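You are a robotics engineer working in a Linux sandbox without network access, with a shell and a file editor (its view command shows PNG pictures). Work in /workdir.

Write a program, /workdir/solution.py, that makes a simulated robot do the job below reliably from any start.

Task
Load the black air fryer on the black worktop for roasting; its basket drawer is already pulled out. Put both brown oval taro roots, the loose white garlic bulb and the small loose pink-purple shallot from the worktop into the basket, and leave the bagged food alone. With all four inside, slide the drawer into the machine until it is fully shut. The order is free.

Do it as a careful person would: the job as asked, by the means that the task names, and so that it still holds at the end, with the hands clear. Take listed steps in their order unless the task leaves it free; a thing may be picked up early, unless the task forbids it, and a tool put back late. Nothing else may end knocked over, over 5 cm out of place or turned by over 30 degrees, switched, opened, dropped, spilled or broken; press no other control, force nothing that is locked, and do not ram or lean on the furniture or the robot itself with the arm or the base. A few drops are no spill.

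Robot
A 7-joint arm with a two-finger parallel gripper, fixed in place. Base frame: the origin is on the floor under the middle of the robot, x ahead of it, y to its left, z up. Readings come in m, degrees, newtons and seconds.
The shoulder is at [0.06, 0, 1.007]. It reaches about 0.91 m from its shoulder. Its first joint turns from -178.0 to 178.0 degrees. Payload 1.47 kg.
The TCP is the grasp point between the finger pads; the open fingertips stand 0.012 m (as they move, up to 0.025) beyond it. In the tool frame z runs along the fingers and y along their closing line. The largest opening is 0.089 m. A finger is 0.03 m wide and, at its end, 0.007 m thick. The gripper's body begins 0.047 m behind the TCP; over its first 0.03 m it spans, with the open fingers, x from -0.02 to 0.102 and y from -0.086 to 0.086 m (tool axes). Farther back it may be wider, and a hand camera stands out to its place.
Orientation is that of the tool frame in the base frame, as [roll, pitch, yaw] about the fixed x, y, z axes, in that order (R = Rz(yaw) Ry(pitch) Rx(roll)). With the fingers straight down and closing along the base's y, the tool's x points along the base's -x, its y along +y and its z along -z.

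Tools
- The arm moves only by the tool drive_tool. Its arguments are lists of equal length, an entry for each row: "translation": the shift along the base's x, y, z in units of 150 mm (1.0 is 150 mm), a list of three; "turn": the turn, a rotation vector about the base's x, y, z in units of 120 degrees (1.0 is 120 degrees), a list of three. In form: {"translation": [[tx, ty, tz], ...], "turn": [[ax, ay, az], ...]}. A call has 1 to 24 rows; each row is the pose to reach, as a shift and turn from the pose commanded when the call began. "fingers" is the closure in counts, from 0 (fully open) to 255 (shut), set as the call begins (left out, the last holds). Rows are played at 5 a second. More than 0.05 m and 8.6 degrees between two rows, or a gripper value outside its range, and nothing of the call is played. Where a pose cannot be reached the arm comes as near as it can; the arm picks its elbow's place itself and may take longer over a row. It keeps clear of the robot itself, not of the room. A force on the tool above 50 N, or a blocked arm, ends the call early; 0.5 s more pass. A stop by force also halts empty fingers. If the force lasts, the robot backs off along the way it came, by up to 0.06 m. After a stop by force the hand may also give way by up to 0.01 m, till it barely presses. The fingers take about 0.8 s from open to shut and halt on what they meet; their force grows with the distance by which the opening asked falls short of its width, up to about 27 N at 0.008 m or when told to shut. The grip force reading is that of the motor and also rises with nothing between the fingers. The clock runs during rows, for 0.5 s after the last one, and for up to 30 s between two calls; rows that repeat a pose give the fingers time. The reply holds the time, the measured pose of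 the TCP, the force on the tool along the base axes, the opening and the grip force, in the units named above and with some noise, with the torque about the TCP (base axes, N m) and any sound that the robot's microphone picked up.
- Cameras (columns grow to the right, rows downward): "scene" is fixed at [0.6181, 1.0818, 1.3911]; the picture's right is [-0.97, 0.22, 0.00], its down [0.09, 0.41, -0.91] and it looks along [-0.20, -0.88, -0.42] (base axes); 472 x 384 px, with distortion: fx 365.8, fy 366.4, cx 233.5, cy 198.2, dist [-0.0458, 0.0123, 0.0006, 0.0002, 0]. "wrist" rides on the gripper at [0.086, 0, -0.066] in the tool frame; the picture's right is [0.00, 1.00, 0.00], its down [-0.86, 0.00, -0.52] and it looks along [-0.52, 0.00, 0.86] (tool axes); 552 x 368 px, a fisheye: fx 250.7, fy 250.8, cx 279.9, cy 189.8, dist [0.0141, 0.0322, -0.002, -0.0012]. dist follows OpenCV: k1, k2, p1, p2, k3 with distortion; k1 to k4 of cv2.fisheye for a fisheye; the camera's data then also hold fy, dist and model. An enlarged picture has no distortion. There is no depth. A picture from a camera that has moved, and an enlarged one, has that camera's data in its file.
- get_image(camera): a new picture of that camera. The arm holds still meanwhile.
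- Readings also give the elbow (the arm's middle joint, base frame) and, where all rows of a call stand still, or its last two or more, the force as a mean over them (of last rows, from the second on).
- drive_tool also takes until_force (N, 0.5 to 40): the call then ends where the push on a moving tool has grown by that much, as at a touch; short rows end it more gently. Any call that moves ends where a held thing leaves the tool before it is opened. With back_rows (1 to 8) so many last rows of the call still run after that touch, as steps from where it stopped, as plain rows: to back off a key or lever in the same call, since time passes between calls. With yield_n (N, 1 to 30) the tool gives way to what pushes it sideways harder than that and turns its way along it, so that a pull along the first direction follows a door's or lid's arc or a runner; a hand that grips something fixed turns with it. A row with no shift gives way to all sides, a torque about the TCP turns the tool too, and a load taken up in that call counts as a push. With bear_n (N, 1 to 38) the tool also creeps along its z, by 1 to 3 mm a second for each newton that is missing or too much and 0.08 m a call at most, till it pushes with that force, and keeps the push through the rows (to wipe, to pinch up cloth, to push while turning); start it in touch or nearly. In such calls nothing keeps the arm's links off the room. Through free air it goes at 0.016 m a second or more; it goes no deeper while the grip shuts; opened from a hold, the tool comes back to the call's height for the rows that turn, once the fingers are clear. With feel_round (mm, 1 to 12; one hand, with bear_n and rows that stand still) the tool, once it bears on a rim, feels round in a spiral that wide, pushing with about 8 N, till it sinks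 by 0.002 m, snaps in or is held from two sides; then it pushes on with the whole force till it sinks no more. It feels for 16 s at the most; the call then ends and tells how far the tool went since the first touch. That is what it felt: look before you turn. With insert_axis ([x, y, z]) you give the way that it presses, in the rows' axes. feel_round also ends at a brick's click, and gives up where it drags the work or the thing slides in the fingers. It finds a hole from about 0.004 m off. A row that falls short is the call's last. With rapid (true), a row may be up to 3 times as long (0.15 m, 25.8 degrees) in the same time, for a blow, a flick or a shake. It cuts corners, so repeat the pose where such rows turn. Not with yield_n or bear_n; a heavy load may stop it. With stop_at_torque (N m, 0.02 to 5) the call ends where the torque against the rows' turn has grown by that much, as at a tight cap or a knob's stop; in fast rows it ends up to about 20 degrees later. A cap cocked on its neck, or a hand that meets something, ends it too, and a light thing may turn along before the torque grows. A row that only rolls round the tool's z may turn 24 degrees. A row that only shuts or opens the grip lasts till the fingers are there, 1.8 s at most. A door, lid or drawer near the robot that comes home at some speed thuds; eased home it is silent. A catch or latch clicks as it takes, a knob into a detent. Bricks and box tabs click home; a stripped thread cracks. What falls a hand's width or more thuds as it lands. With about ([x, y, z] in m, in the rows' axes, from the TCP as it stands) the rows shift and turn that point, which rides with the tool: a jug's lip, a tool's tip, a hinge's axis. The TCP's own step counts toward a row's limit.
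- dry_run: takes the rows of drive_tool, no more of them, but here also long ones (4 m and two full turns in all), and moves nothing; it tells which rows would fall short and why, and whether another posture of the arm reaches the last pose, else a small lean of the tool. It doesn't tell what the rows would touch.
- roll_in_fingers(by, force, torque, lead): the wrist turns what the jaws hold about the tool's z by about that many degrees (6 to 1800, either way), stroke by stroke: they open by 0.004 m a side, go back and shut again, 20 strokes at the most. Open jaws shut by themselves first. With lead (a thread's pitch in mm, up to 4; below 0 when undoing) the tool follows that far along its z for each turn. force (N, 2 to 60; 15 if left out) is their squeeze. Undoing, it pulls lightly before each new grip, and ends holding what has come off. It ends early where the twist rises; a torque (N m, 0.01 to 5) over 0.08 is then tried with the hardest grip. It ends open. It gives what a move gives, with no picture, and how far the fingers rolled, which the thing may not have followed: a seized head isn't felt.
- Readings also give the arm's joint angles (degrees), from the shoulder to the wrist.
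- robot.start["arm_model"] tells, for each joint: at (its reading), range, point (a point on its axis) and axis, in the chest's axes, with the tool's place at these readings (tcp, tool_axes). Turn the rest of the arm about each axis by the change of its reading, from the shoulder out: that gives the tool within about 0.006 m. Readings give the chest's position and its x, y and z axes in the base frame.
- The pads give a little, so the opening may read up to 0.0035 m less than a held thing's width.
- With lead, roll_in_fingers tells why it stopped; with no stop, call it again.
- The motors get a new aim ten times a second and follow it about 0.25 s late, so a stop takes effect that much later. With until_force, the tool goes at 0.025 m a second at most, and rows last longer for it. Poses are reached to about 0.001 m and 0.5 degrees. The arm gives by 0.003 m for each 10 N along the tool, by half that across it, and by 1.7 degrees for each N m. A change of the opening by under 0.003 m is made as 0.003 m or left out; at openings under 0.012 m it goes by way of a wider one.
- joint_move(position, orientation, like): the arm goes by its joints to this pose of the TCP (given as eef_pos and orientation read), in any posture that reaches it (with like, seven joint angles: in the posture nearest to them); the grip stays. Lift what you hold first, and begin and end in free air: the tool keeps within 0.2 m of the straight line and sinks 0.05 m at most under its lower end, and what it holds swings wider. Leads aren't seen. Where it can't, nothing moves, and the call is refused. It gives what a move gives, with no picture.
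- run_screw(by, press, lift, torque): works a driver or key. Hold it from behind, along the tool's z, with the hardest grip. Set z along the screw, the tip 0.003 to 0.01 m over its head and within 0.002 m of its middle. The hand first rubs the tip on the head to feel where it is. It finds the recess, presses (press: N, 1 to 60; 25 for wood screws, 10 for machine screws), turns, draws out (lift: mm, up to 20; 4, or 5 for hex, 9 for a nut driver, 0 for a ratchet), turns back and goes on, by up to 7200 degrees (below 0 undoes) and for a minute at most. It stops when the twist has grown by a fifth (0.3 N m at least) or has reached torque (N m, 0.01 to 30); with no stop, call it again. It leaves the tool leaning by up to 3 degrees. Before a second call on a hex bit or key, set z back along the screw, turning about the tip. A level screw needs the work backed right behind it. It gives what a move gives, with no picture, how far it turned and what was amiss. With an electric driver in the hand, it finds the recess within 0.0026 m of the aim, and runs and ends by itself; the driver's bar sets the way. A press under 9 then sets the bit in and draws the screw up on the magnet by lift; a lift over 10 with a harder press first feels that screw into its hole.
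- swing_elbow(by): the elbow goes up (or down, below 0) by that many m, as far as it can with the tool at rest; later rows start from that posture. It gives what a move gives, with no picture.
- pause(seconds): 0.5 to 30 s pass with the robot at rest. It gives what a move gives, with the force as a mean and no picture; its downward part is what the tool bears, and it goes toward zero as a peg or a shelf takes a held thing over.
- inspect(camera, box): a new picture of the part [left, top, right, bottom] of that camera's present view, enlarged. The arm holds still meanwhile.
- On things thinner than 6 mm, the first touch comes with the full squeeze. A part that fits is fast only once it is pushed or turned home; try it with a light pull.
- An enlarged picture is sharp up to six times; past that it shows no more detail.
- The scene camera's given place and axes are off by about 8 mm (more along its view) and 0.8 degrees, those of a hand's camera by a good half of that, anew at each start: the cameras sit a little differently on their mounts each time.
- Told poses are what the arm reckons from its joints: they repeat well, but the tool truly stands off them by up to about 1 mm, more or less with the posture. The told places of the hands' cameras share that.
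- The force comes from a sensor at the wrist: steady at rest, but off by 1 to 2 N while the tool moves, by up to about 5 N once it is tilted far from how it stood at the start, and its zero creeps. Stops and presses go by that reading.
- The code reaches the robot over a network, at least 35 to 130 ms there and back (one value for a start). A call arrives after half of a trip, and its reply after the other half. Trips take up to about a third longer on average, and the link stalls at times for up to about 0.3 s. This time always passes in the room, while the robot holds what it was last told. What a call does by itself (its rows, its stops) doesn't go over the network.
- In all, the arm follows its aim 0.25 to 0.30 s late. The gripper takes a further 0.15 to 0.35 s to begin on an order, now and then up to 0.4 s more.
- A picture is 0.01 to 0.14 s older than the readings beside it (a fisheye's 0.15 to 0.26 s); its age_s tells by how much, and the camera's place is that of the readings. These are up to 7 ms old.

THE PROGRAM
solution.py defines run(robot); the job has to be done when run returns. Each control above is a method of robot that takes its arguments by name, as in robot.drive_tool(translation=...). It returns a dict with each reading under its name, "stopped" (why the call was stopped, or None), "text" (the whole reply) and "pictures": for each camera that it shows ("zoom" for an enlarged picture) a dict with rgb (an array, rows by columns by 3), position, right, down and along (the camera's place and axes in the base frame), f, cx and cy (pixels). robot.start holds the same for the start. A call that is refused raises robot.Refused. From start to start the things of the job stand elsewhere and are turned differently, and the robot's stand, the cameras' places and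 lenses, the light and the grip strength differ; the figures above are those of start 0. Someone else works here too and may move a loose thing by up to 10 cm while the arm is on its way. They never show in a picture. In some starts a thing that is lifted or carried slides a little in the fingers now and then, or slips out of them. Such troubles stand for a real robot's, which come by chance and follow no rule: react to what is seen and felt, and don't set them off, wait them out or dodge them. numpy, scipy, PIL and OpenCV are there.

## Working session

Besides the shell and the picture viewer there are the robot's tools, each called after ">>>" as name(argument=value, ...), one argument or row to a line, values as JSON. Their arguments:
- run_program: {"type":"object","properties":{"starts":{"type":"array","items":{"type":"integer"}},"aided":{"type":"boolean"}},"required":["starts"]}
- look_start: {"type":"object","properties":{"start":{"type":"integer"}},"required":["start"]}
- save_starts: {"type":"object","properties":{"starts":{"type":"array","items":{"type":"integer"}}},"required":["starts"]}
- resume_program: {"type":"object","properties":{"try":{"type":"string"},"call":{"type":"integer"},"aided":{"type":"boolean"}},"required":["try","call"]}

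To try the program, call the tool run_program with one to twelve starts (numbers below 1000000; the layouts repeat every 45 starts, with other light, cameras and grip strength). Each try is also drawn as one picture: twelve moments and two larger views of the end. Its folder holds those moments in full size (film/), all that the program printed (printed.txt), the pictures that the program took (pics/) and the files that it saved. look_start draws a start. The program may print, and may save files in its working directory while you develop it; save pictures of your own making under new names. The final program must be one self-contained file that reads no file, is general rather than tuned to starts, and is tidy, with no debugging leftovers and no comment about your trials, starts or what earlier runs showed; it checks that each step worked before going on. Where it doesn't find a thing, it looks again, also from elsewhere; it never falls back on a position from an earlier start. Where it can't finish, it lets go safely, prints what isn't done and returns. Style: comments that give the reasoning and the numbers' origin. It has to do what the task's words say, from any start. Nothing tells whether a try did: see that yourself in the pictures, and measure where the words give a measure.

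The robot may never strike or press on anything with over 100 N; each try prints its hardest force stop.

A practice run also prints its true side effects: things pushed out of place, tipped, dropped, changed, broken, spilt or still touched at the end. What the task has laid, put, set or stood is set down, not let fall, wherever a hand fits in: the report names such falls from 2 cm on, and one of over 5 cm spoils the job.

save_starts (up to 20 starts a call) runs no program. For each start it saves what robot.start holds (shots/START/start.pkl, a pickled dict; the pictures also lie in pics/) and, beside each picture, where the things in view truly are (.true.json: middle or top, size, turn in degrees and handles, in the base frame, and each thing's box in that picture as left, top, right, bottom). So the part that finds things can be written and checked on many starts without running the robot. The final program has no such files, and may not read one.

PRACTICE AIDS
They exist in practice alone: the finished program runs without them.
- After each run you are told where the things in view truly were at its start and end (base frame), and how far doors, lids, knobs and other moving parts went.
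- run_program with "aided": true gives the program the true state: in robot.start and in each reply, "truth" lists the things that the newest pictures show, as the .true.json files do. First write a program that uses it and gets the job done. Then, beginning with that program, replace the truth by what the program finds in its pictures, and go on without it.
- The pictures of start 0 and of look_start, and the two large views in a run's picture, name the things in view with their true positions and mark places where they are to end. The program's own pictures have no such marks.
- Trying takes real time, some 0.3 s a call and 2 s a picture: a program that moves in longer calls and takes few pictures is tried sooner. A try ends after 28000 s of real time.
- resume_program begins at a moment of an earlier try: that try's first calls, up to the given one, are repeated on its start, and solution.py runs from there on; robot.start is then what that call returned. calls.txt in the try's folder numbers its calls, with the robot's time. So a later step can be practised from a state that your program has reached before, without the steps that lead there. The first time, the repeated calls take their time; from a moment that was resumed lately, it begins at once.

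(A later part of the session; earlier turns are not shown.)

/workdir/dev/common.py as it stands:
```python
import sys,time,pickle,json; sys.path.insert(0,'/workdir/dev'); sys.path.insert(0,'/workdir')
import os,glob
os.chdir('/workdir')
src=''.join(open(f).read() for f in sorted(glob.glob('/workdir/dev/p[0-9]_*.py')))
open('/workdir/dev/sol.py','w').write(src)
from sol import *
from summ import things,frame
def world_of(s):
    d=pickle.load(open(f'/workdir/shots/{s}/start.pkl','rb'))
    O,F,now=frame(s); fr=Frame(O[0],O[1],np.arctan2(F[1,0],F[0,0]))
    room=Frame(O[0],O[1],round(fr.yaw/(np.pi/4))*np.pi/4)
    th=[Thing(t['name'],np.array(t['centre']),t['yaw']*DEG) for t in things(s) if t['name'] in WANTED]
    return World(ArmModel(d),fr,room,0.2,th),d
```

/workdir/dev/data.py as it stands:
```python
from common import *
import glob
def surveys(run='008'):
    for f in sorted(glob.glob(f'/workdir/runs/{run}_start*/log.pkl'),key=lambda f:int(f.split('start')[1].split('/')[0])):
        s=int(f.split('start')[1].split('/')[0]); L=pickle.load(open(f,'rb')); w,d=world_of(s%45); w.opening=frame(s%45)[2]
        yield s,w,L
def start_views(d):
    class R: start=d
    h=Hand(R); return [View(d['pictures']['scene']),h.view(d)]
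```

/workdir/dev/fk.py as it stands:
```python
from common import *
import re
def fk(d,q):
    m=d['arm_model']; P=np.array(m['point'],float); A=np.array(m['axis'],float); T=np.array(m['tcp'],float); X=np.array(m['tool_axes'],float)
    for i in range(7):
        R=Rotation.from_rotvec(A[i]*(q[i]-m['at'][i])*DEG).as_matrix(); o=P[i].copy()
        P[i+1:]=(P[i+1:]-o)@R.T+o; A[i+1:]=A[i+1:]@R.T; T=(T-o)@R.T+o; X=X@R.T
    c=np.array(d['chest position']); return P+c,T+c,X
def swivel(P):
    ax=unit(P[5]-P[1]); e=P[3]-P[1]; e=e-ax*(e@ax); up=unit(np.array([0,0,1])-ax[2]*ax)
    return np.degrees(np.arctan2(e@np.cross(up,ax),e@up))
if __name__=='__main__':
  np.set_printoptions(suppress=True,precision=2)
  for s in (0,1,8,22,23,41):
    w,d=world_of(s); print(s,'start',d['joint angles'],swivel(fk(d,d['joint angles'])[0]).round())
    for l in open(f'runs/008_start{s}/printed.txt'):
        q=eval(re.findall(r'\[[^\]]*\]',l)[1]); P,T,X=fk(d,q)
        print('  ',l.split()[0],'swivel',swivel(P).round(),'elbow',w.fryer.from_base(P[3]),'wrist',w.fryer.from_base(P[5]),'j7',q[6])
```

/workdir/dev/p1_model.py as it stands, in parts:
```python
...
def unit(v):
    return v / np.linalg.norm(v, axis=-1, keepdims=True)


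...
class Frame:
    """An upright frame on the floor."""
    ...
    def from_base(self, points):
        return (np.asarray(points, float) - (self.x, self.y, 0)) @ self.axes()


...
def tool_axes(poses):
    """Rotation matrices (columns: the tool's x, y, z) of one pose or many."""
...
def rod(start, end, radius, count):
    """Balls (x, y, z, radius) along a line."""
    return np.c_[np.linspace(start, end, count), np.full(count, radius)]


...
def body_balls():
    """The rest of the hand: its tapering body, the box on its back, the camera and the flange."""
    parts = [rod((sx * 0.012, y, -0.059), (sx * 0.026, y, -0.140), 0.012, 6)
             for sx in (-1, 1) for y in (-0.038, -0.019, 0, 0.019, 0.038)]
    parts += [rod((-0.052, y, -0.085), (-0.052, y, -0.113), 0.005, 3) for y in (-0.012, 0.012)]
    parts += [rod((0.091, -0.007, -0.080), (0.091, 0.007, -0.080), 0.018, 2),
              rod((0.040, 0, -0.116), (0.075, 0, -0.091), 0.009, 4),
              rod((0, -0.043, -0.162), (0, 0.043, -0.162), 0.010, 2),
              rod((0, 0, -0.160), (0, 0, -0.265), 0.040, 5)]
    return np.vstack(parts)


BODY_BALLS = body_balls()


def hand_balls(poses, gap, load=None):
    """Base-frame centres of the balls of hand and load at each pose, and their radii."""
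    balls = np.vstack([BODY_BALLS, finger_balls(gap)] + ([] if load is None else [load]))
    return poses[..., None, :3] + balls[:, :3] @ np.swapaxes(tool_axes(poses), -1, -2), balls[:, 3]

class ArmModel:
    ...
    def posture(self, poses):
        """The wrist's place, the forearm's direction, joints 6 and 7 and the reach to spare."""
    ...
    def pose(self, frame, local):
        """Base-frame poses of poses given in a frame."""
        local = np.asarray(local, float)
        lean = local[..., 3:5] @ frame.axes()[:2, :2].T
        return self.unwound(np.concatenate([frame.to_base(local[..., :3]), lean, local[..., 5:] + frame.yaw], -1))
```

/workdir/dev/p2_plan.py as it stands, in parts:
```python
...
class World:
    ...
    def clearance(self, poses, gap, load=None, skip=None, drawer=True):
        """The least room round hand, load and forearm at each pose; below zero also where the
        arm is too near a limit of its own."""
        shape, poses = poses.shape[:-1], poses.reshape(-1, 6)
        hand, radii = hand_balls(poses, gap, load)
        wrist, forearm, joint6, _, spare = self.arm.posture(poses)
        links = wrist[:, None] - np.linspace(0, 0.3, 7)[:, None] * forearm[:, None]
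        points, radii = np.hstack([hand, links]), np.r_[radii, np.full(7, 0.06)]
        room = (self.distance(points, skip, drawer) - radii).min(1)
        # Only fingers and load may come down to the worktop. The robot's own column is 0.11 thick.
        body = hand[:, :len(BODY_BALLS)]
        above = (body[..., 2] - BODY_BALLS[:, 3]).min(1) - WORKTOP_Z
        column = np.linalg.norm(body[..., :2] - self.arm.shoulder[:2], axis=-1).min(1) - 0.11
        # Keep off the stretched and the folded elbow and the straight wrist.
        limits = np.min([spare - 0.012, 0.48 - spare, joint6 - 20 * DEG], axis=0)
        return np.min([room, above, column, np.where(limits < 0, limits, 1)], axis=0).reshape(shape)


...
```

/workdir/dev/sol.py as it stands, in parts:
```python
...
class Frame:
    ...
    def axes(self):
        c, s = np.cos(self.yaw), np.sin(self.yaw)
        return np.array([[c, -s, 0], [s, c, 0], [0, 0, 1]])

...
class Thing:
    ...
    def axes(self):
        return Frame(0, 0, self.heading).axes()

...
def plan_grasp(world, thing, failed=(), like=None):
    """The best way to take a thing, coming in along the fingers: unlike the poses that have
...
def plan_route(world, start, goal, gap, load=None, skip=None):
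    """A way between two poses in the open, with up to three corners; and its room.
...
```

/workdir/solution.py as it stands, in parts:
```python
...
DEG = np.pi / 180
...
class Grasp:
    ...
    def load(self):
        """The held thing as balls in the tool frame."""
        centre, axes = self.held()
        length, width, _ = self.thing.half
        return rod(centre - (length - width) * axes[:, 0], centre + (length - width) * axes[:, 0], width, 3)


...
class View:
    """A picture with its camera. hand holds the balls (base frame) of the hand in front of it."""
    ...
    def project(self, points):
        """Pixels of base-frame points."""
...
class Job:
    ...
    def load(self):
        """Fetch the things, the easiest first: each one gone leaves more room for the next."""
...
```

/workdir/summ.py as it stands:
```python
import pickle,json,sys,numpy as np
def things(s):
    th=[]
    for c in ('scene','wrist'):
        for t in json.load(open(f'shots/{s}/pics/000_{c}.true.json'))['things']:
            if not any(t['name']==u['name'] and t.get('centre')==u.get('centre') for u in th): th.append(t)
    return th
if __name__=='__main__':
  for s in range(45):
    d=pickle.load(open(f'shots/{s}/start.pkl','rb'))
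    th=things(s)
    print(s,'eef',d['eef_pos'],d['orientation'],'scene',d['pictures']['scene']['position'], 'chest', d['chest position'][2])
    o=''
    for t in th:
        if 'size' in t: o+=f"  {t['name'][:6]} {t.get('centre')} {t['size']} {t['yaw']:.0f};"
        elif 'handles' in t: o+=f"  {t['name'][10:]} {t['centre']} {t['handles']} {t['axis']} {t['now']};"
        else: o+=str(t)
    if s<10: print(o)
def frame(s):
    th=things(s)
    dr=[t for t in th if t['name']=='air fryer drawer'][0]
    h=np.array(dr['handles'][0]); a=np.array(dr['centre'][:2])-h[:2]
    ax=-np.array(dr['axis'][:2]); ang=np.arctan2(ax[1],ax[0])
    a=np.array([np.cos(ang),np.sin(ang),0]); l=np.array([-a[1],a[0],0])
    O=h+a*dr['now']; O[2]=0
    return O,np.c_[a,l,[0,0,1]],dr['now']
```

```bash
cd /workdir && cp dev/solution_011.py solution.py && cat > dev/wr.py <<'E'
from common import *
from fk import fk
L=pickle.load(open('runs/012_start76/wr.pkl','rb'))
ims=[]
EX=eval(sys.argv[1]) if len(sys.argv)>1 else []
for e in L:
    p=e['pic']; p.setdefault('dist',[0]*5); p['dist']=[0]*5
    v=View(p); P,T,X=fk(e['start'],e['q'])
    m=e['start']['arm_model']
    # axes after fk
    A=np.array(m['axis'],float); Pp=np.array(m['point'],float)
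    for i in range(7):
        R=Rotation.from_rotvec(A[i]*(e['q'][i]-m['at'][i])*DEG).as_matrix(); A[i+1:]=A[i+1:]@R.T
    im=np.ascontiguousarray(v.rgb[...,::-1]).copy(); s=700/im.shape[1]; im=cv2.resize(im,None,fx=s,fy=s,interpolation=cv2.INTER_CUBIC)
    def px(q): return tuple(np.int32((v.project(np.array(q))+.5)*s))
    W=P[5]; f=A[4]; j=A[5]
    for k in np.arange(-0.12,0.121,0.02):
        cv2.circle(im,px(W+k*j),3,(0,0,255) if k>0.001 else (255,0,0),-1)
    for k in np.arange(0,0.35,0.05):
        cv2.circle(im,px(W-k*f),3,(0,200,0),-1)
    cv2.circle(im,px(T),4,(0,255,255),-1); cv2.circle(im,px(P[3]),4,(255,0,255),-1)
    cv2.line(im,px(T),px(T-0.3*X[2]),(0,255,255),1)
    out=np.cross(j,X[2]); 
    for (a,b,c,r) in EX:
        q=W+a*f+b*j+c*np.cross(f,j); cv2.circle(im,px(q),int(r*v.focal[0]*s/np.linalg.norm(q-v.position)),(255,160,0),1)
    print(np.round(j@v.axes,2), np.round(j,2), np.round(np.cross(X[2],f)@j,2))
    ims.append(cv2.copyMakeBorder(im,0,max(0,570-im.shape[0]),0,0,0)[:570])
cv2.imwrite('v/a.png',np.vstack([np.hstack(ims[:3]),np.hstack(ims[3:])]))
E
python dev/wr.py
```

```text
[ 0.31  0.43 -0.85] [-0.61  0.78 -0.14] -0.89
[ 0.59  0.26 -0.76] [-0.83  0.56 -0.  ] -0.97
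[ 0.87  0.16 -0.47] [-0.98  0.18  0.  ] -0.88
[ 0.99  0.05 -0.16] [-0.98 -0.18 -0.  ] -0.88
[ 0.39 -0.43 -0.82] [-0.58  0.47  0.67] -0.34
[0.84 0.5  0.2 ] [-0.78 -0.32 -0.53] -0.97
```

View /workdir/v/a.png

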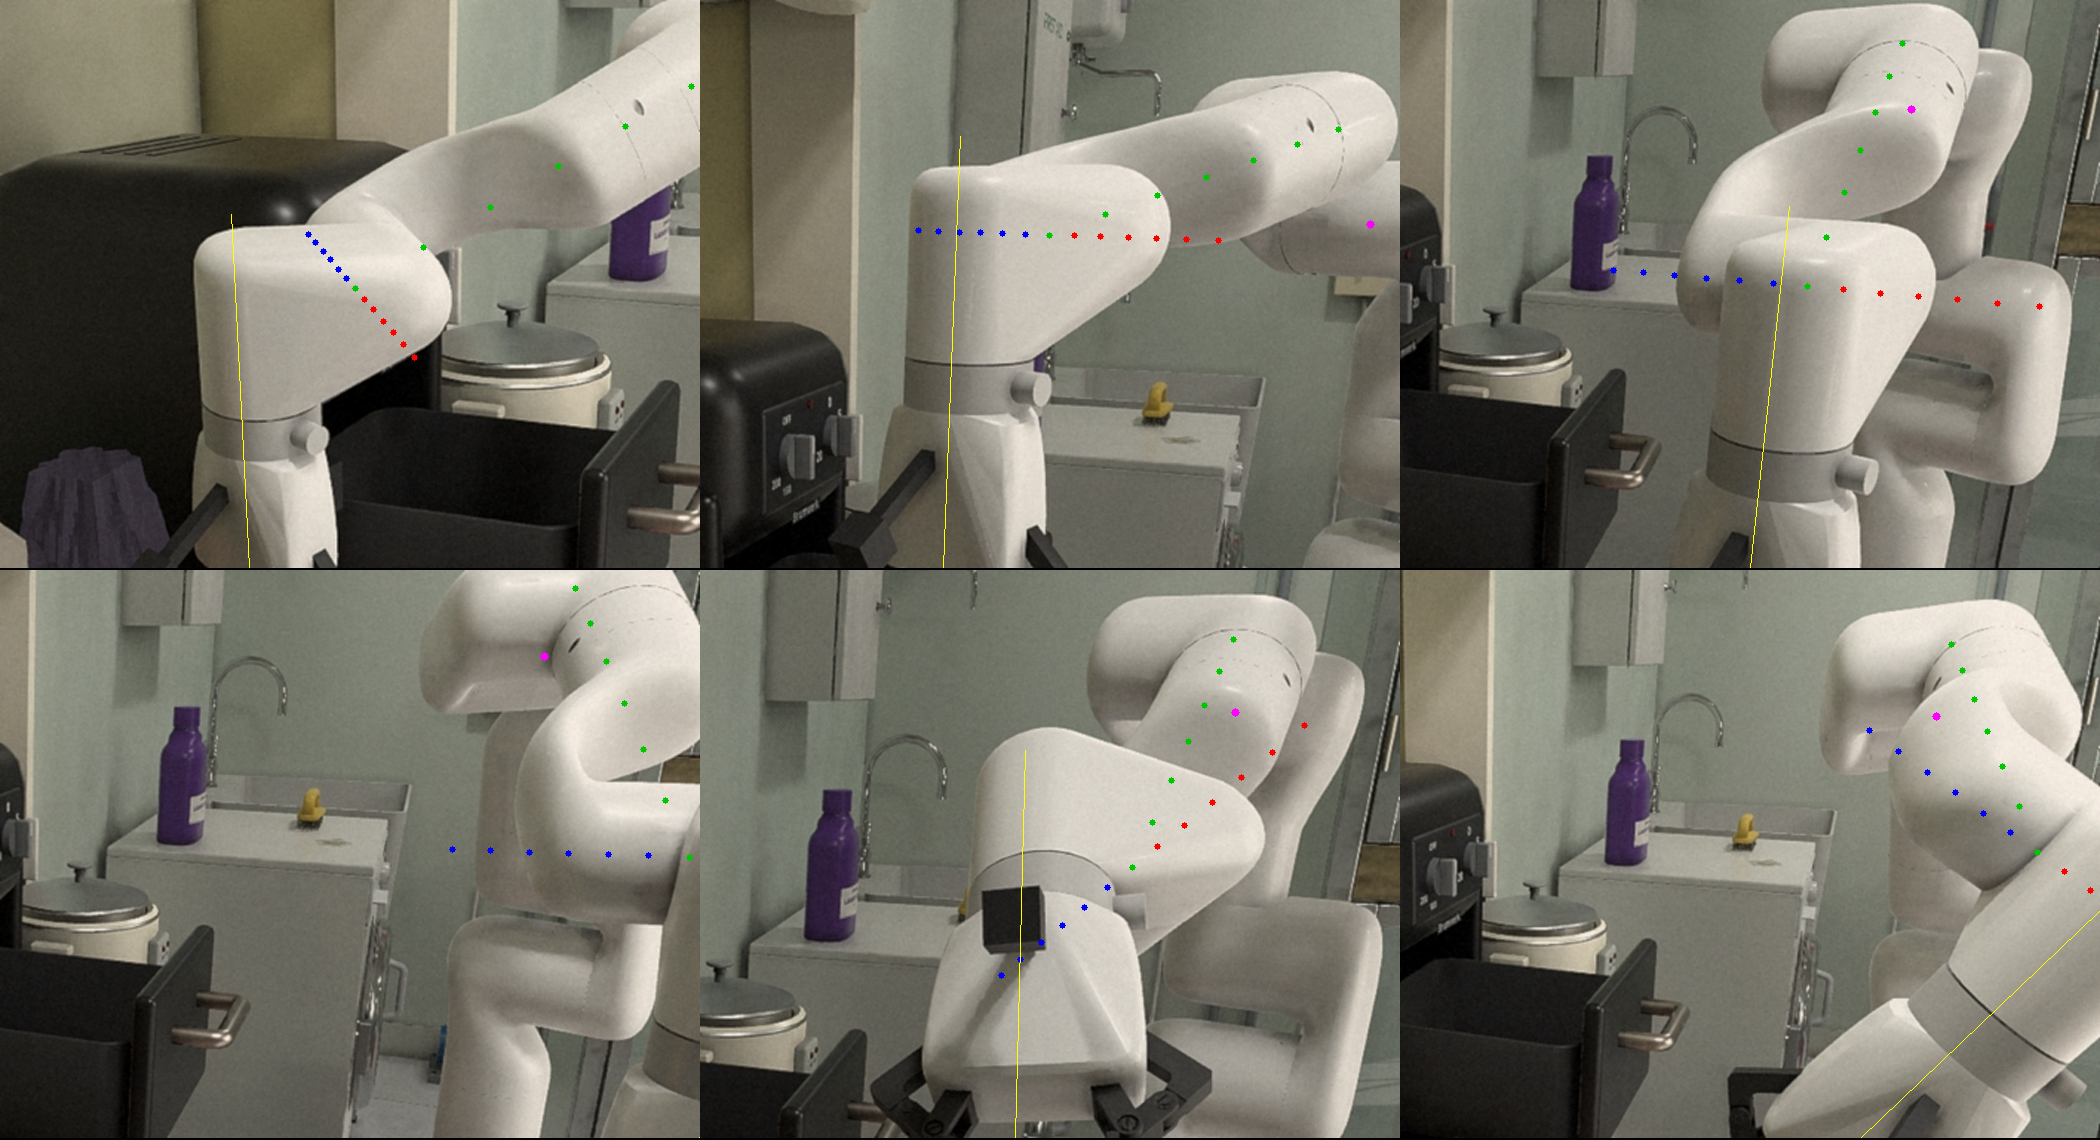

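```bash
cd /workdir && python - <<'E'
import re
p='dev/p1_model.py'; s=open(p).read()
s=s.replace('''rod((0, -0.043, -0.162), (0, 0.043, -0.162), 0.010, 2),
              rod((0, 0, -0.160), (0, 0, -0.265), 0.040, 5)]''','''rod((0, -0.047, -0.162), (0, 0.047, -0.162), 0.011, 2),
              rod((0, 0, -0.160), (0, 0, -0.255), 0.042, 5)]''')
s=s.replace('''BODY_BALLS = body_balls()
''','''BODY_BALLS = body_balls()
# The forearm bows out to the right of the wrist, by 0.095. Its balls are given as how far back
# from the wrist, how far to the right, and the radius.
FOREARM_BALLS = np.array([(0, -0.022, 0.045), (0, 0.018, 0.045), (0, 0.058, 0.045), (0.035, 0.058, 0.044),
                          (0.07, 0.054, 0.044), (0.105, 0.040, 0.046), (0.14, 0.018, 0.048),
                          (0.18, 0, 0.048), (0.23, 0, 0.05), (0.28, 0, 0.055)])
''')
open(p,'w').write(s)
p='dev/p2_plan.py'; s=open(p).read()
s=s.replace('''        links = wrist[:, None] - np.linspace(0, 0.3, 7)[:, None] * forearm[:, None]
        points, radii = np.hstack([hand, links]), np.r_[radii, np.full(7, 0.06)]
''','''        right = unit(np.cross(tool_axes(poses)[..., 2], forearm))
        links = wrist[:, None] + FOREARM_BALLS[:, :2] @ np.stack([-forearm, right], 1)
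        points, radii = np.hstack([hand, links]), np.r_[radii, FOREARM_BALLS[:, 2]]
''')
open(p,'w').write(s)
E
cat > dev/tblock.py <<'E'
from common import *
for s,lp,n in [(76,(59,227,921,-4,7,138),'blocked'),(76,(60,227,910,-4,8,138),'touch'),(76,(62,223,899,-3,7,67),'blocked'),(76,(66,220,851,-9,23,111),'ok'),(71,(76,246,894,-4,4,129),'blocked')]:
    w,d=world_of(s%45)
    # the run's own frame
    L=pickle.load(open(f'runs/011_start{s}/log.pkl','rb'))
    w0=L[8]['world']; w=World(w.arm,Frame(*w0['fryer']),Frame(*w0['room']),0.2,[])
    p=w.arm.pose(w.fryer,np.r_[np.array(lp[:3])/1000,np.array(lp[3:])*DEG])
    print(s,n,w.clearance(p[None],0.064), w.fryer.from_base(w.arm.posture(p)[0]).round(3), w0['fryer'])
E
python dev/tblock.py; python dev/wr.py "[(-b,-s,0,r) for b,s,r in FOREARM_BALLS]" >/dev/null; grep -n "aim\|short" runs/011_start71/debug.txt | cut -c1-200
```

```text
76 blocked [-0.01126735] [-0.017  0.209  1.167] (np.float64(0.4994539119232067), np.float64(0.09050047927357803), np.float64(0.007885232283677537))
76 touch [-0.01107188] [-0.016  0.213  1.156] (np.float64(0.4994539119232067), np.float64(0.09050047927357803), np.float64(0.007885232283677537))
76 blocked [-0.01856579] [-0.011  0.206  1.146] (np.float64(0.4994539119232067), np.float64(0.09050047927357803), np.float64(0.007885232283677537))
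76 ok [0.01583808] [-0.02   0.26   1.091] (np.float64(0.4994539119232067), np.float64(0.09050047927357803), np.float64(0.007885232283677537))
71 blocked [-0.0168209] [-0.003  0.219  1.138] (np.float64(0.31965707169646485), np.float64(0.4477253859245441), np.float64(0.8077986844603329))
8:[37] aim garlic bulb room0 16 room 17 width 46 pose [ 81. 238. 848.  -4.   4. 129.] moved [0.7 1.2]
9:[41]   short {'until_force': 4} at [ 76. 246. 894.  -4.   4. 129.] goal [ 81. 238. 848.  -4.   4. 129.] F [-0.4, 0.0, 0.0] gap 0.064 stopped in row 7: the arm was blocked  []
13:[53] aim taro root room0 31 room 31 width 46 pose [ 41. 368. 850.  -5.  -5. 126.] moved [ 1.9 -0.5]
15:[80]   short {'until_force': 3} at [-28. -58. 880.  -6.  11. 119.] goal [-28. -59. 869.  -6.  11. 119.] F [-0.1, 0.0, 0.2] gap 0.044 stopped in row 14: touch  []
26:[133] aim taro root room0 16 room 16 width 46 pose [  5. 256. 855. -16.   3.  98.] moved [0.1 1.1]
28:[159]   short {'until_force': 3} at [-32.  59. 887. -11. -17.  52.] goal [-32.  59. 875. -10. -17.  52.] F [0.1, 0.2, 0.1] gap 0.0452 stopped in row 14: touch  []
33:[184] aim garlic bulb room0 16 room 16 width 46 pose [ 80. 238. 849.  -3.   4.  49.] moved [-0.5 -0.2]
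35:[217]   short {'until_force': 3} at [  19.   20.  879.  -17.   -9. -138.] goal [  19.   20.  870.  -17.   -9. -138.] F [0.0, -0.1, 0.5] gap 0.0404 stopped in row 16: touch  []
40:[248] aim shallot room0 12 room 12 width 28 pose [-29. 158. 852.  -0.  21.  91.] moved [1.4 2.6]
42:[273]   short {'until_force': 3} at [  3. -32. 881. -19.   2.  68.] goal [  3. -32. 874. -19.   2.  68.] F [0.3, 0.1, 0.8] gap 0.03 stopped in row 16: touch  []
45:[303]   short {'until_force': 12} at [-19.   1. 960. -15.   0. 130.] goal [ -8.  -0. 960. -15.  -0. 130.] F [-1.1, -1.0, 0.5] gap 0.0 stopped in row 16: touch click []
```

View /workdir/v/a.png

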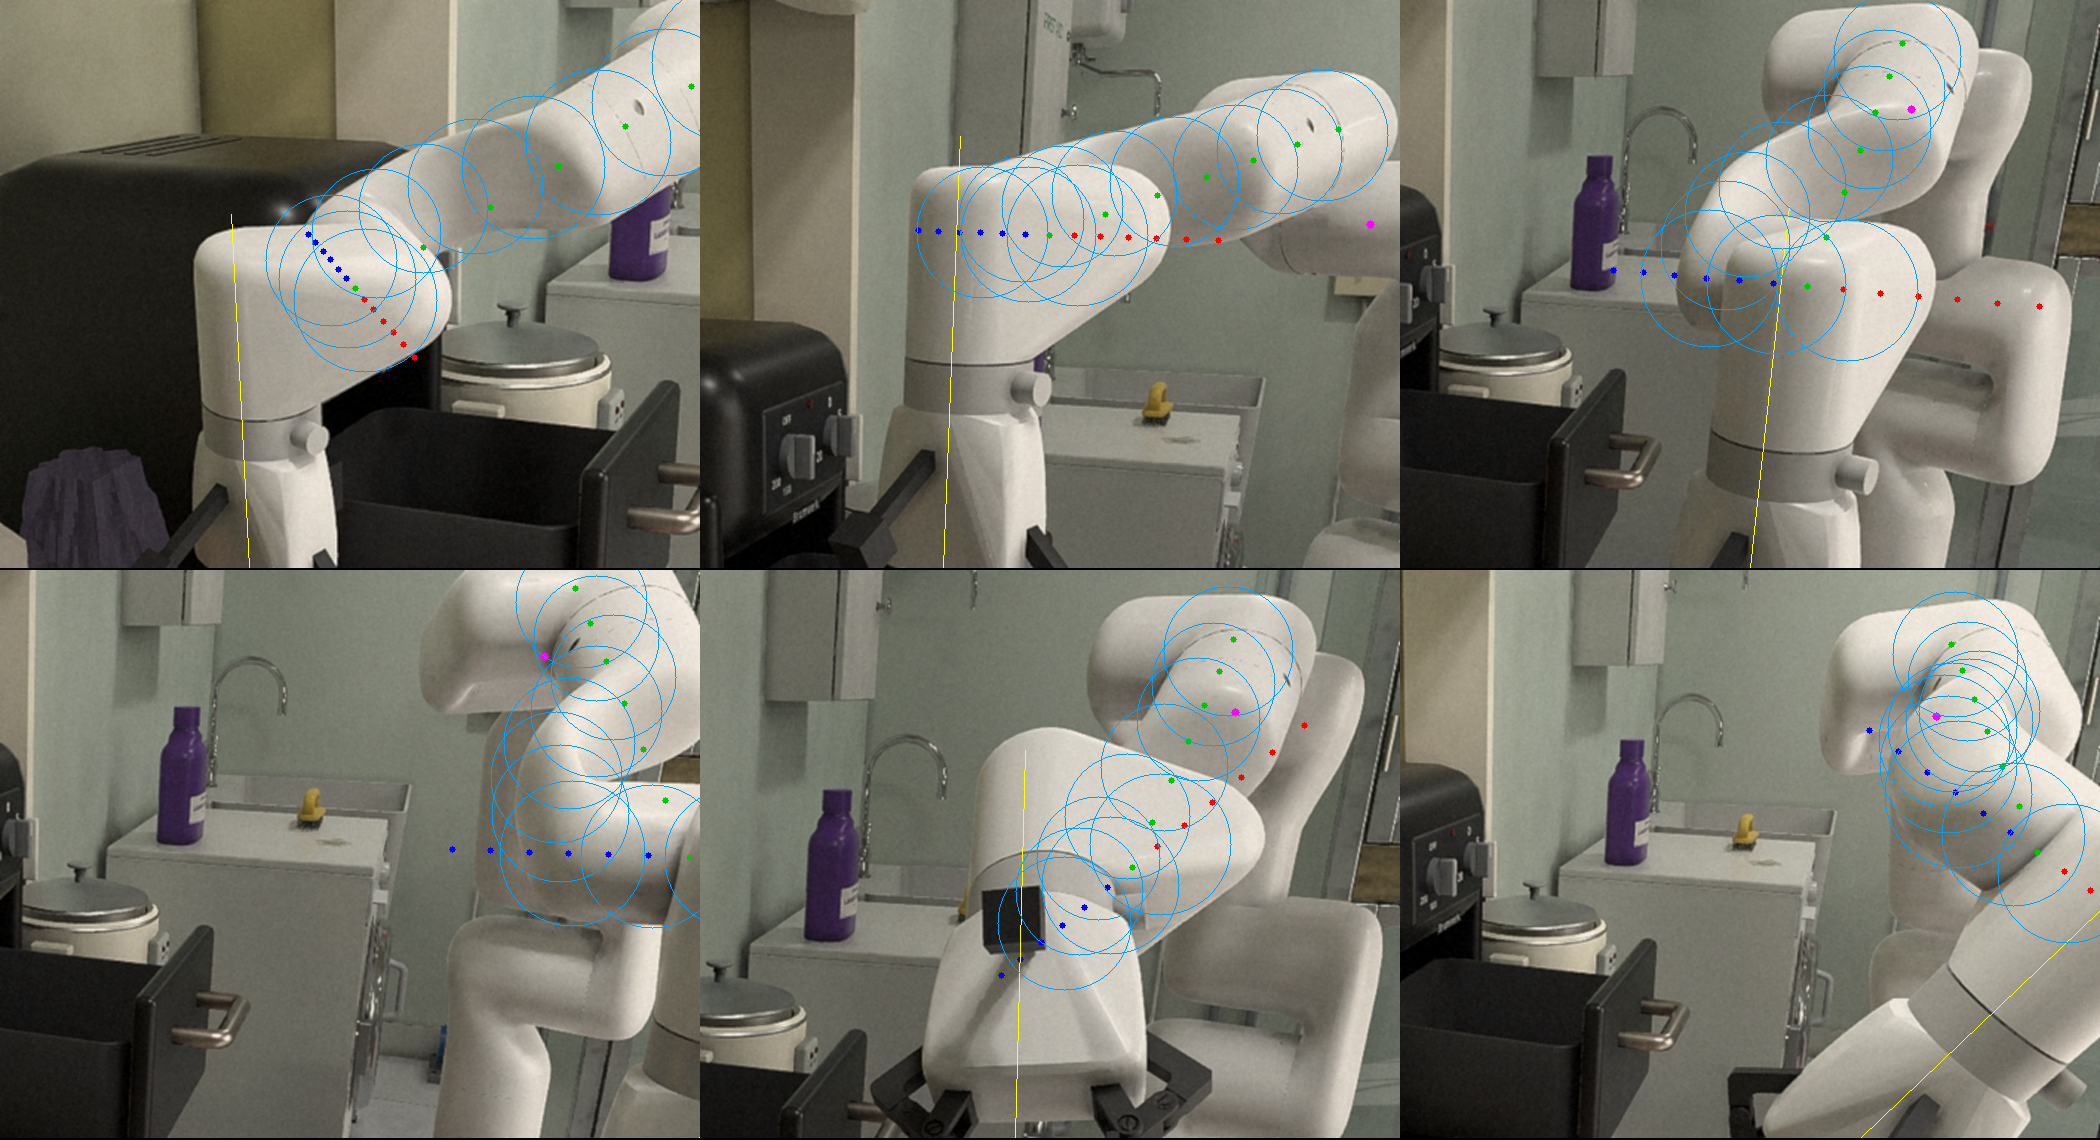

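```bash
cd /workdir && cat dev/tplan.py dev/tviews2.py; python dev/common.py; (time python dev/tplan.py) 2>&1 | tail -60
```

```text
from common import *
for s in (map(int,sys.argv[1:]) if len(sys.argv)>1 else range(45)):
    w,d=world_of(s); t0=time.time(); o=''; cur=w.arm.pose(w.fryer,[-.1,.3,1.1,0,0,2.5])
    for k in range(4):
        g=max((plan_grasp(w,t) for t in w.things if not w.in_basket(t.centre)),key=lambda g:g.score)
        r0,m0=plan_route(w,cur,g.hover,g.open_gap)
        p=plan_placing(w,g)
        r1,m1=plan_route(w,g.hover,p.over,g.width,g.load(),g.thing)
        w.things.remove(g.thing); w.things.append(p.thing); cur=p.over
        q=w.fryer.from_base(p.thing.centre)
        o+=f"{g.thing.kind[0]} g{g.room*1000:.0f} ln{np.hypot(*g.pose[3:5])/DEG:.0f} sp{(g.pose[5]-w.fryer.yaw)/DEG:.0f} r{m0*1000:.0f},{m1*1000:.0f} p{p.room*1000:.0f}({q[0]*1000:.0f},{q[1]*1000:.0f}) sp{(p.pose[5]-w.fryer.yaw)/DEG:.0f}| "
    print(s,o,round(time.time()-t0,1),flush=True)
from data import *
np.set_printoptions(suppress=True,precision=0,linewidth=220)
R=[]
for s in range(45):
    w,d=world_of(s); w.opening=frame(s)[2]
    P=[w.arm.pose(w.fryer,p) for p in [FRONT_VIEW,BASKET_VIEWS[0]]]+[plan_view(w,w.room.to_base(t),w.room.yaw+sp,di) for t,sp,di in WORKTOP_VIEWS]+[w.arm.pose(w.fryer,BASKET_VIEWS[1])]
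    r=[w.clearance(p[None],FULL_GAP)[0]-w.arm.overwound(p[None])[0] for p in P]+[plan_route(w,a,b,FULL_GAP)[1] for a,b in zip(P[:-1],P[1:])]
    push=w.arm.pose(w.fryer,np.array([[-.246,0,.96,0,0,DRAWER_SPIN],[-.076,0,.96,-15*DEG,0,DRAWER_SPIN],[-.026,0,.96,-15*DEG,0,DRAWER_SPIN]]))
    pull=w.arm.pose(w.fryer,np.array([[.095-w.opening,0,1.06,0,0,DRAWER_SPIN],[.095-w.opening,0,1.005,0,0,DRAWER_SPIN],[-.134,0,1.005,0,0,DRAWER_SPIN]]))
    r+=[w.clearance(between(q,.01,.1),0,drawer=False).min()-w.arm.overwound(q).max() for q in (push,pull)]
    R.append(r)
R=np.array(R)*1000; print(R.min(0),R.argmin(0),np.median(R,0),sep='\n')
0 g g16 ln4 sp114 r20,22 p18(0,-30) sp110| t g38 ln0 sp150 r24,25 p14(-29,59) sp-119| t g58 ln0 sp61 r23,13 p10(-54,-48) sp47| s g39 ln7 sp40 r15,16 p12(25,30) sp150|  2.8
1 t g20 ln0 sp89 r20,20 p15(-28,-61) sp119| t g59 ln1 sp181 r21,25 p14(-29,59) sp-119| g g16 ln19 sp96 r23,15 p12(25,30) sp150| s g19 ln17 sp142 r25,10 p10(37,-31) sp146|  2.8
2 t g17 ln5 sp103 r-9,19 p16(-24,-57) sp117| t g61 ln11 sp144 r23,18 p14(-27,56) sp-119| s g17 ln9 sp90 r20,17 p11(25,30) sp150| g g16 ln15 sp49 r21,16 p13(3,-11) sp62|  2.7
3 t g20 ln0 sp155 r44,23 p16(-26,-58) sp120| g g16 ln6 sp149 r22,15 p11(25,30) sp150| t g60 ln0 sp90 r14,14 p12(-29,59) sp-59| s g2 ln10 sp90 r11,12 p15(-6,-5) sp63|  2.7
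4 g g34 ln0 sp107 r45,17 p11(13,-33) sp147| s g17 ln0 sp105 r18,15 p11(25,30) sp150| t g30 ln0 sp52 r18,15 p14(-32,62) sp-120| t g47 ln10 sp151 r14,16 p9(-39,-56) sp50|  2.3
5 g g17 ln2 sp108 r19,18 p18(0,-30) sp110| t g60 ln0 sp182 r24,25 p14(-29,59) sp-119| t g16 ln15 sp46 r23,9 p9(-45,-63) sp52| s g17 ln22 sp36 r13,21 p14(7,29) sp137|  3.1
6 t g18 ln2 sp117 r37,23 p15(-25,-58) sp118| s g23 ln0 sp180 r25,15 p11(25,30) sp150| t g16 ln16 sp82 r25,23 p12(-31,59) sp44| g g16 ln22 sp132 r21,15 p12(25,-30) sp-150|  2.5
7 t g42 ln0 sp123 r44,31 p16(-26,-55) sp121| s g25 ln1 sp131 r25,15 p12(25,30) sp150| g g16 ln8 sp112 r21,20 p16(-24,12) sp-120| t g46 ln15 sp199 r17,12 p9(-26,67) sp107|  2.6
8 s g18 ln3 sp156 r20,15 p15(0,-30) sp130| t g20 ln2 sp179 r5,25 p14(-29,59) sp-119| g g16 ln13 sp115 r23,14 p11(25,30) sp150| t g16 ln19 sp77 r24,15 p10(-33,-63) sp57|  2.6
9 g g19 ln16 sp123 r37,25 p16(8,-28) sp127| t g16 ln18 sp83 r22,17 p14(-24,62) sp54| s g16 ln24 sp193 r20,14 p10(25,36) sp170| t g16 ln11 sp121 r20,13 p7(-31,-60) sp53|  2.8
10 g g36 ln0 sp115 r50,17 p11(13,-33) sp147| t g23 ln0 sp69 r22,25 p14(-29,59) sp-119| t g16 ln0 sp21 r19,15 p12(-50,-39) sp42| s g44 ln4 sp29 r17,16 p12(25,30) sp150|  2.2
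11 t g54 ln0 sp93 r44,18 p15(-28,-61) sp119| t g36 ln0 sp33 r19,26 p15(-29,57) sp-121| s g16 ln10 sp155 r19,16 p12(25,30) sp150| g g16 ln30 sp163 r26,10 p6(28,-28) sp160|  2.7
12 s g25 ln0 sp88 r54,26 p16(2,-30) sp74| t g31 ln0 sp75 r20,25 p14(-29,59) sp-119| t g35 ln0 sp74 r23,13 p11(-47,-42) sp49| g g16 ln3 sp109 r17,13 p10(25,30) sp150|  2.6
13 g g18 ln0 sp108 r50,17 p11(13,-33) sp147| s g33 ln0 sp70 r23,15 p11(25,30) sp150| t g16 ln3 sp135 r23,11 p11(-31,60) sp-119| t g55 ln6 sp146 r12,15 p8(-35,-56) sp58|  2.4
14 g g19 ln0 sp163 r25,15 p11(8,-34) sp137| s g20 ln0 sp95 r23,23 p16(20,24) sp-135| t g46 ln0 sp90 r12,26 p13(-34,59) sp-118| t g64 ln0 sp178 r26,8 p8(-44,-53) sp56|  2.5
15 s g36 ln0 sp84 r46,19 p14(21,-28) sp134| g g17 ln4 sp110 r17,13 p12(19,31) sp148| t g29 ln14 sp156 r14,28 p14(-32,-62) sp121| t g10 ln22 sp95 r23,19 p8(-26,63) sp103|  2.7
16 g g20 ln0 sp114 r50,17 p11(13,-33) sp147| s g18 ln0 sp80 r20,15 p11(25,30) sp150| t g54 ln0 sp42 r20,15 p14(-32,62) sp-120| t g26 ln16 sp183 r17,15 p11(-33,-66) sp59|  2.1
17 t g32 ln0 sp99 r44,18 p15(-28,-61) sp119| g g16 ln17 sp112 r19,15 p11(25,30) sp150| t g16 ln11 sp66 r17,12 p13(-30,58) sp-54| s g23 ln7 sp44 r14,19 p16(-25,0) sp-110|  2.5
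18 g g16 ln1 sp111 r16,17 p10(20,-27) sp148| t g35 ln0 sp92 r20,24 p14(-29,59) sp-119| s g33 ln5 sp202 r30,20 p15(21,31) sp123| t g16 ln24 sp90 r14,12 p12(-26,-64) sp55|  2.8
19 t g49 ln0 sp170 r44,23 p16(-26,-58) sp120| g g17 ln7 sp107 r25,15 p11(25,30) sp150| t g58 ln0 sp204 r25,14 p12(-29,59) sp-59| s g34 ln5 sp150 r15,23 p16(-17,-4) sp64|  2.3
20 s g28 ln0 sp133 r54,22 p16(19,-30) sp136| g g16 ln5 sp114 r22,14 p11(25,30) sp150| t g58 ln0 sp163 r19,19 p10(-33,-57) sp119| t g16 ln8 sp58 r23,13 p11(-30,60) sp-46|  2.2
21 g g17 ln6 sp99 r19,18 p14(16,-32) sp137| t g38 ln0 sp181 r14,25 p14(-29,59) sp-119| s g25 ln0 sp121 r25,20 p17(13,30) sp135| t g48 ln0 sp208 r15,10 p10(-44,-35) sp45|  2.3
22 g g43 ln0 sp104 r50,17 p11(13,-33) sp147| t g24 ln4 sp100 r13,25 p15(-29,59) sp-119| t g17 ln8 sp111 r23,13 p10(-37,-59) sp53| s g16 ln4 sp73 r13,21 p14(-2,20) sp137|  2.5
23 t g37 ln0 sp91 r37,18 p15(-28,-61) sp119| g g19 ln0 sp132 r20,11 p11(24,26) sp150| t g17 ln6 sp182 r19,23 p7(-32,61) sp104| s g17 ln14 sp105 r24,18 p13(-14,-14) sp73|  2.6
24 t g38 ln0 sp76 r41,18 p15(-28,-57) sp118| g g18 ln7 sp110 r18,14 p11(25,30) sp150| s g22 ln11 sp52 r22,22 p15(-22,2) sp55| t g16 ln25 sp89 r20,14 p13(-32,60) sp-60|  2.7
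25 t g49 ln0 sp109 r44,30 p16(-26,-54) sp119| g g18 ln1 sp81 r18,13 p13(26,14) sp150| s g18 ln5 sp175 r22,19 p16(-29,33) sp-62| t g17 ln18 sp41 r12,22 p10(-10,75) sp71|  2.9
26 t g30 ln8 sp133 r38,19 p16(-25,-60) sp119| g g16 ln16 sp135 r21,15 p11(25,30) sp150| t g29 ln0 sp97 r16,13 p12(-28,62) sp-58| s g2 ln4 sp90 r15,15 p15(4,-15) sp67|  2.6
27 t g64 ln0 sp86 r44,18 p15(-28,-61) sp119| t g16 ln11 sp194 r18,19 p14(-29,60) sp-118| g g17 ln20 sp153 r21,15 p11(25,30) sp150| s g32 ln16 sp53 r22,21 p16(6,-14) sp77|  2.8
28 t g51 ln0 sp154 r44,23 p16(-26,-58) sp120| g g20 ln10 sp115 r23,15 p11(25,30) sp150| s g34 ln2 sp39 r17,25 p16(-17,-2) sp60| t g17 ln17 sp149 r20,13 p13(-31,62) sp-55|  2.6
29 t g21 ln4 sp76 r24,17 p15(-27,-58) sp120| t g21 ln4 sp160 r19,27 p15(-29,57) sp-121| g g16 ln6 sp150 r18,14 p12(23,16) sp149| s g34 ln14 sp29 r19,21 p11(-29,-6) sp63|  2.8
30 t g33 ln0 sp52 r33,28 p15(-24,-57) sp121| t g23 ln7 sp104 r27,17 p14(-27,56) sp-119| s g17 ln0 sp68 r17,15 p11(25,30) sp150| g g16 ln17 sp124 r22,15 p12(-4,-6) sp80|  2.3
31 s g43 ln0 sp110 r54,16 p15(0,-30) sp130| t g32 ln12 sp137 r6,18 p14(-27,56) sp-119| g g17 ln20 sp120 r16,15 p11(25,30) sp150| t g16 ln20 sp102 r25,11 p9(-28,-68) sp63|  2.7
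32 s g17 ln0 sp119 r53,22 p16(19,-30) sp136| g g17 ln6 sp108 r23,14 p11(25,30) sp150| t g17 ln3 sp40 r21,14 p12(-29,-55) sp56| t g63 ln0 sp182 r19,14 p12(-29,59) sp-59|  2.3
33 t g21 ln0 sp172 r25,23 p16(-26,-58) sp120| g g16 ln9 sp114 r23,15 p12(25,30) sp150| t g42 ln3 sp202 r25,23 p7(-33,64) sp98| s g61 ln10 sp168 r29,21 p14(29,-21) sp124|  2.4
34 g g46 ln0 sp108 r50,17 p11(13,-33) sp147| t g70 ln0 sp165 r13,27 p15(-29,57) sp-121| t g17 ln4 sp27 r22,8 p8(-50,-31) sp42| s g9 ln39 sp187 r9,11 p11(24,35) sp155|  2.8
35 g g28 ln1 sp108 r29,17 p11(13,-33) sp147| t g17 ln2 sp27 r20,22 p14(-29,59) sp-119| t g48 ln0 sp87 r23,9 p9(-41,-55) sp56| s g28 ln10 sp21 r9,14 p12(23,31) sp148|  2.7
36 g g41 ln0 sp107 r41,17 p11(13,-33) sp147| s g22 ln0 sp174 r25,15 p11(25,30) sp150| t g17 ln10 sp110 r25,19 p13(-30,60) sp-120| t g26 ln0 sp201 r19,11 p9(-44,-44) sp49|  2.3
37 g g19 ln0 sp117 r19,17 p10(20,-27) sp148| t g67 ln0 sp142 r14,15 p13(-30,-60) sp60| t g51 ln0 sp152 r17,25 p14(-29,59) sp-119| s g15 ln21 sp90 r30,19 p16(2,22) sp130|  2.7
38 s g22 ln0 sp96 r50,19 p13(21,-28) sp136| t g32 ln0 sp159 r9,21 p15(-27,57) sp-119| g g16 ln13 sp110 r23,14 p11(25,30) sp150| t g17 ln13 sp49 r21,15 p13(-28,-58) sp57|  2.8
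39 g g16 ln5 sp84 r22,22 p17(-0,-30) sp110| t g22 ln0 sp175 r24,31 p14(-29,59) sp-119| s g27 ln0 sp41 r28,15 p11(25,30) sp150| t g45 ln19 sp164 r25,13 p9(-41,-68) sp57|  3.0
40 t g29 ln0 sp47 r44,25 p16(-23,-59) sp120| s g17 ln4 sp160 r21,16 p12(25,30) sp150| g g16 ln20 sp146 r26,17 p14(-25,3) sp117| t g16 ln22 sp88 r14,31 p13(-30,60) sp-120|  3.1
41 t g55 ln4 sp163 r45,19 p16(-25,-60) sp119| g g24 ln14 sp180 r21,15 p11(25,30) sp150| s g38 ln18 sp21 r22,31 p16(-2,-9) sp58| t g16 ln17 sp43 r20,14 p13(-25,60) sp-55|  3.1
42 g g16 ln1 sp109 r16,17 p11(13,-33) sp147| s g45 ln0 sp177 r27,15 p11(25,30) sp150| t g16 ln19 sp92 r15,27 p14(-30,60) sp-120| t g24 ln11 sp181 r27,9 p7(-43,-43) sp49|  2.7
43 t g21 ln6 sp94 r41,18 p15(-28,-62) sp120| t g60 ln0 sp25 r20,27 p15(-29,57) sp-121| s g16 ln1 sp75 r17,15 p11(25,30) sp150| g g16 ln18 sp132 r25,13 p6(27,-32) sp161|  2.9
44 t g55 ln0 sp57 r44,25 p16(-23,-59) sp120| t g16 ln6 sp195 r24,24 p14(-30,59) sp-121| g g17 ln19 sp147 r26,15 p11(25,30) sp150| s g17 ln13 sp69 r22,22 p15(-8,-11) sp70|  3.5

real	1m59.642s
user	1m50.584s
sys	0m9.185s
```

```bash
cd /workdir && python dev/tviews2.py; cat > dev/t2.py <<'E'
from common import *
np.set_printoptions(suppress=True,precision=0,linewidth=220)
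w,d=world_of(2); cur=w.arm.pose(w.fryer,[-.1,.3,1.1,0,0,2.5])
def loc(p): return np.r_[w.fryer.from_base(p[:3])*1000,p[3:5]@w.fryer.axes()[:2,:2]/DEG,(p[5]-w.fryer.yaw)/DEG]
g=max((plan_grasp(w,t) for t in w.things),key=lambda g:g.score)
print(loc(g.hover),w.clearance(np.array([cur,g.hover]),g.open_gap)*1000)
r,m=plan_route(w,cur,g.hover,g.open_gap); print([loc(p) for p in r],m)
E
python dev/t2.py
```

```text
[67. 48. 55. 42. 47. 49. 38. 38. 31. 48. 30. 42. 30. 28. 37. 33. 26. 31. 18.]
[18 36 37 18  5  9 11  0  0 36 18 18 18  5 11 18  0  0 36]
[115.  48.  71.  72.  78.  50.  72.  38.  31.  48.  48.  72.  57.  48.  51.  37.  26.  31.  75.]
[ 23. 224. 918.  -4.  -1. 103.] [-13.  22.]
[array([ 23., 224., 918.,  -4.,  -1., 103.])] -0.00878899266868315
```

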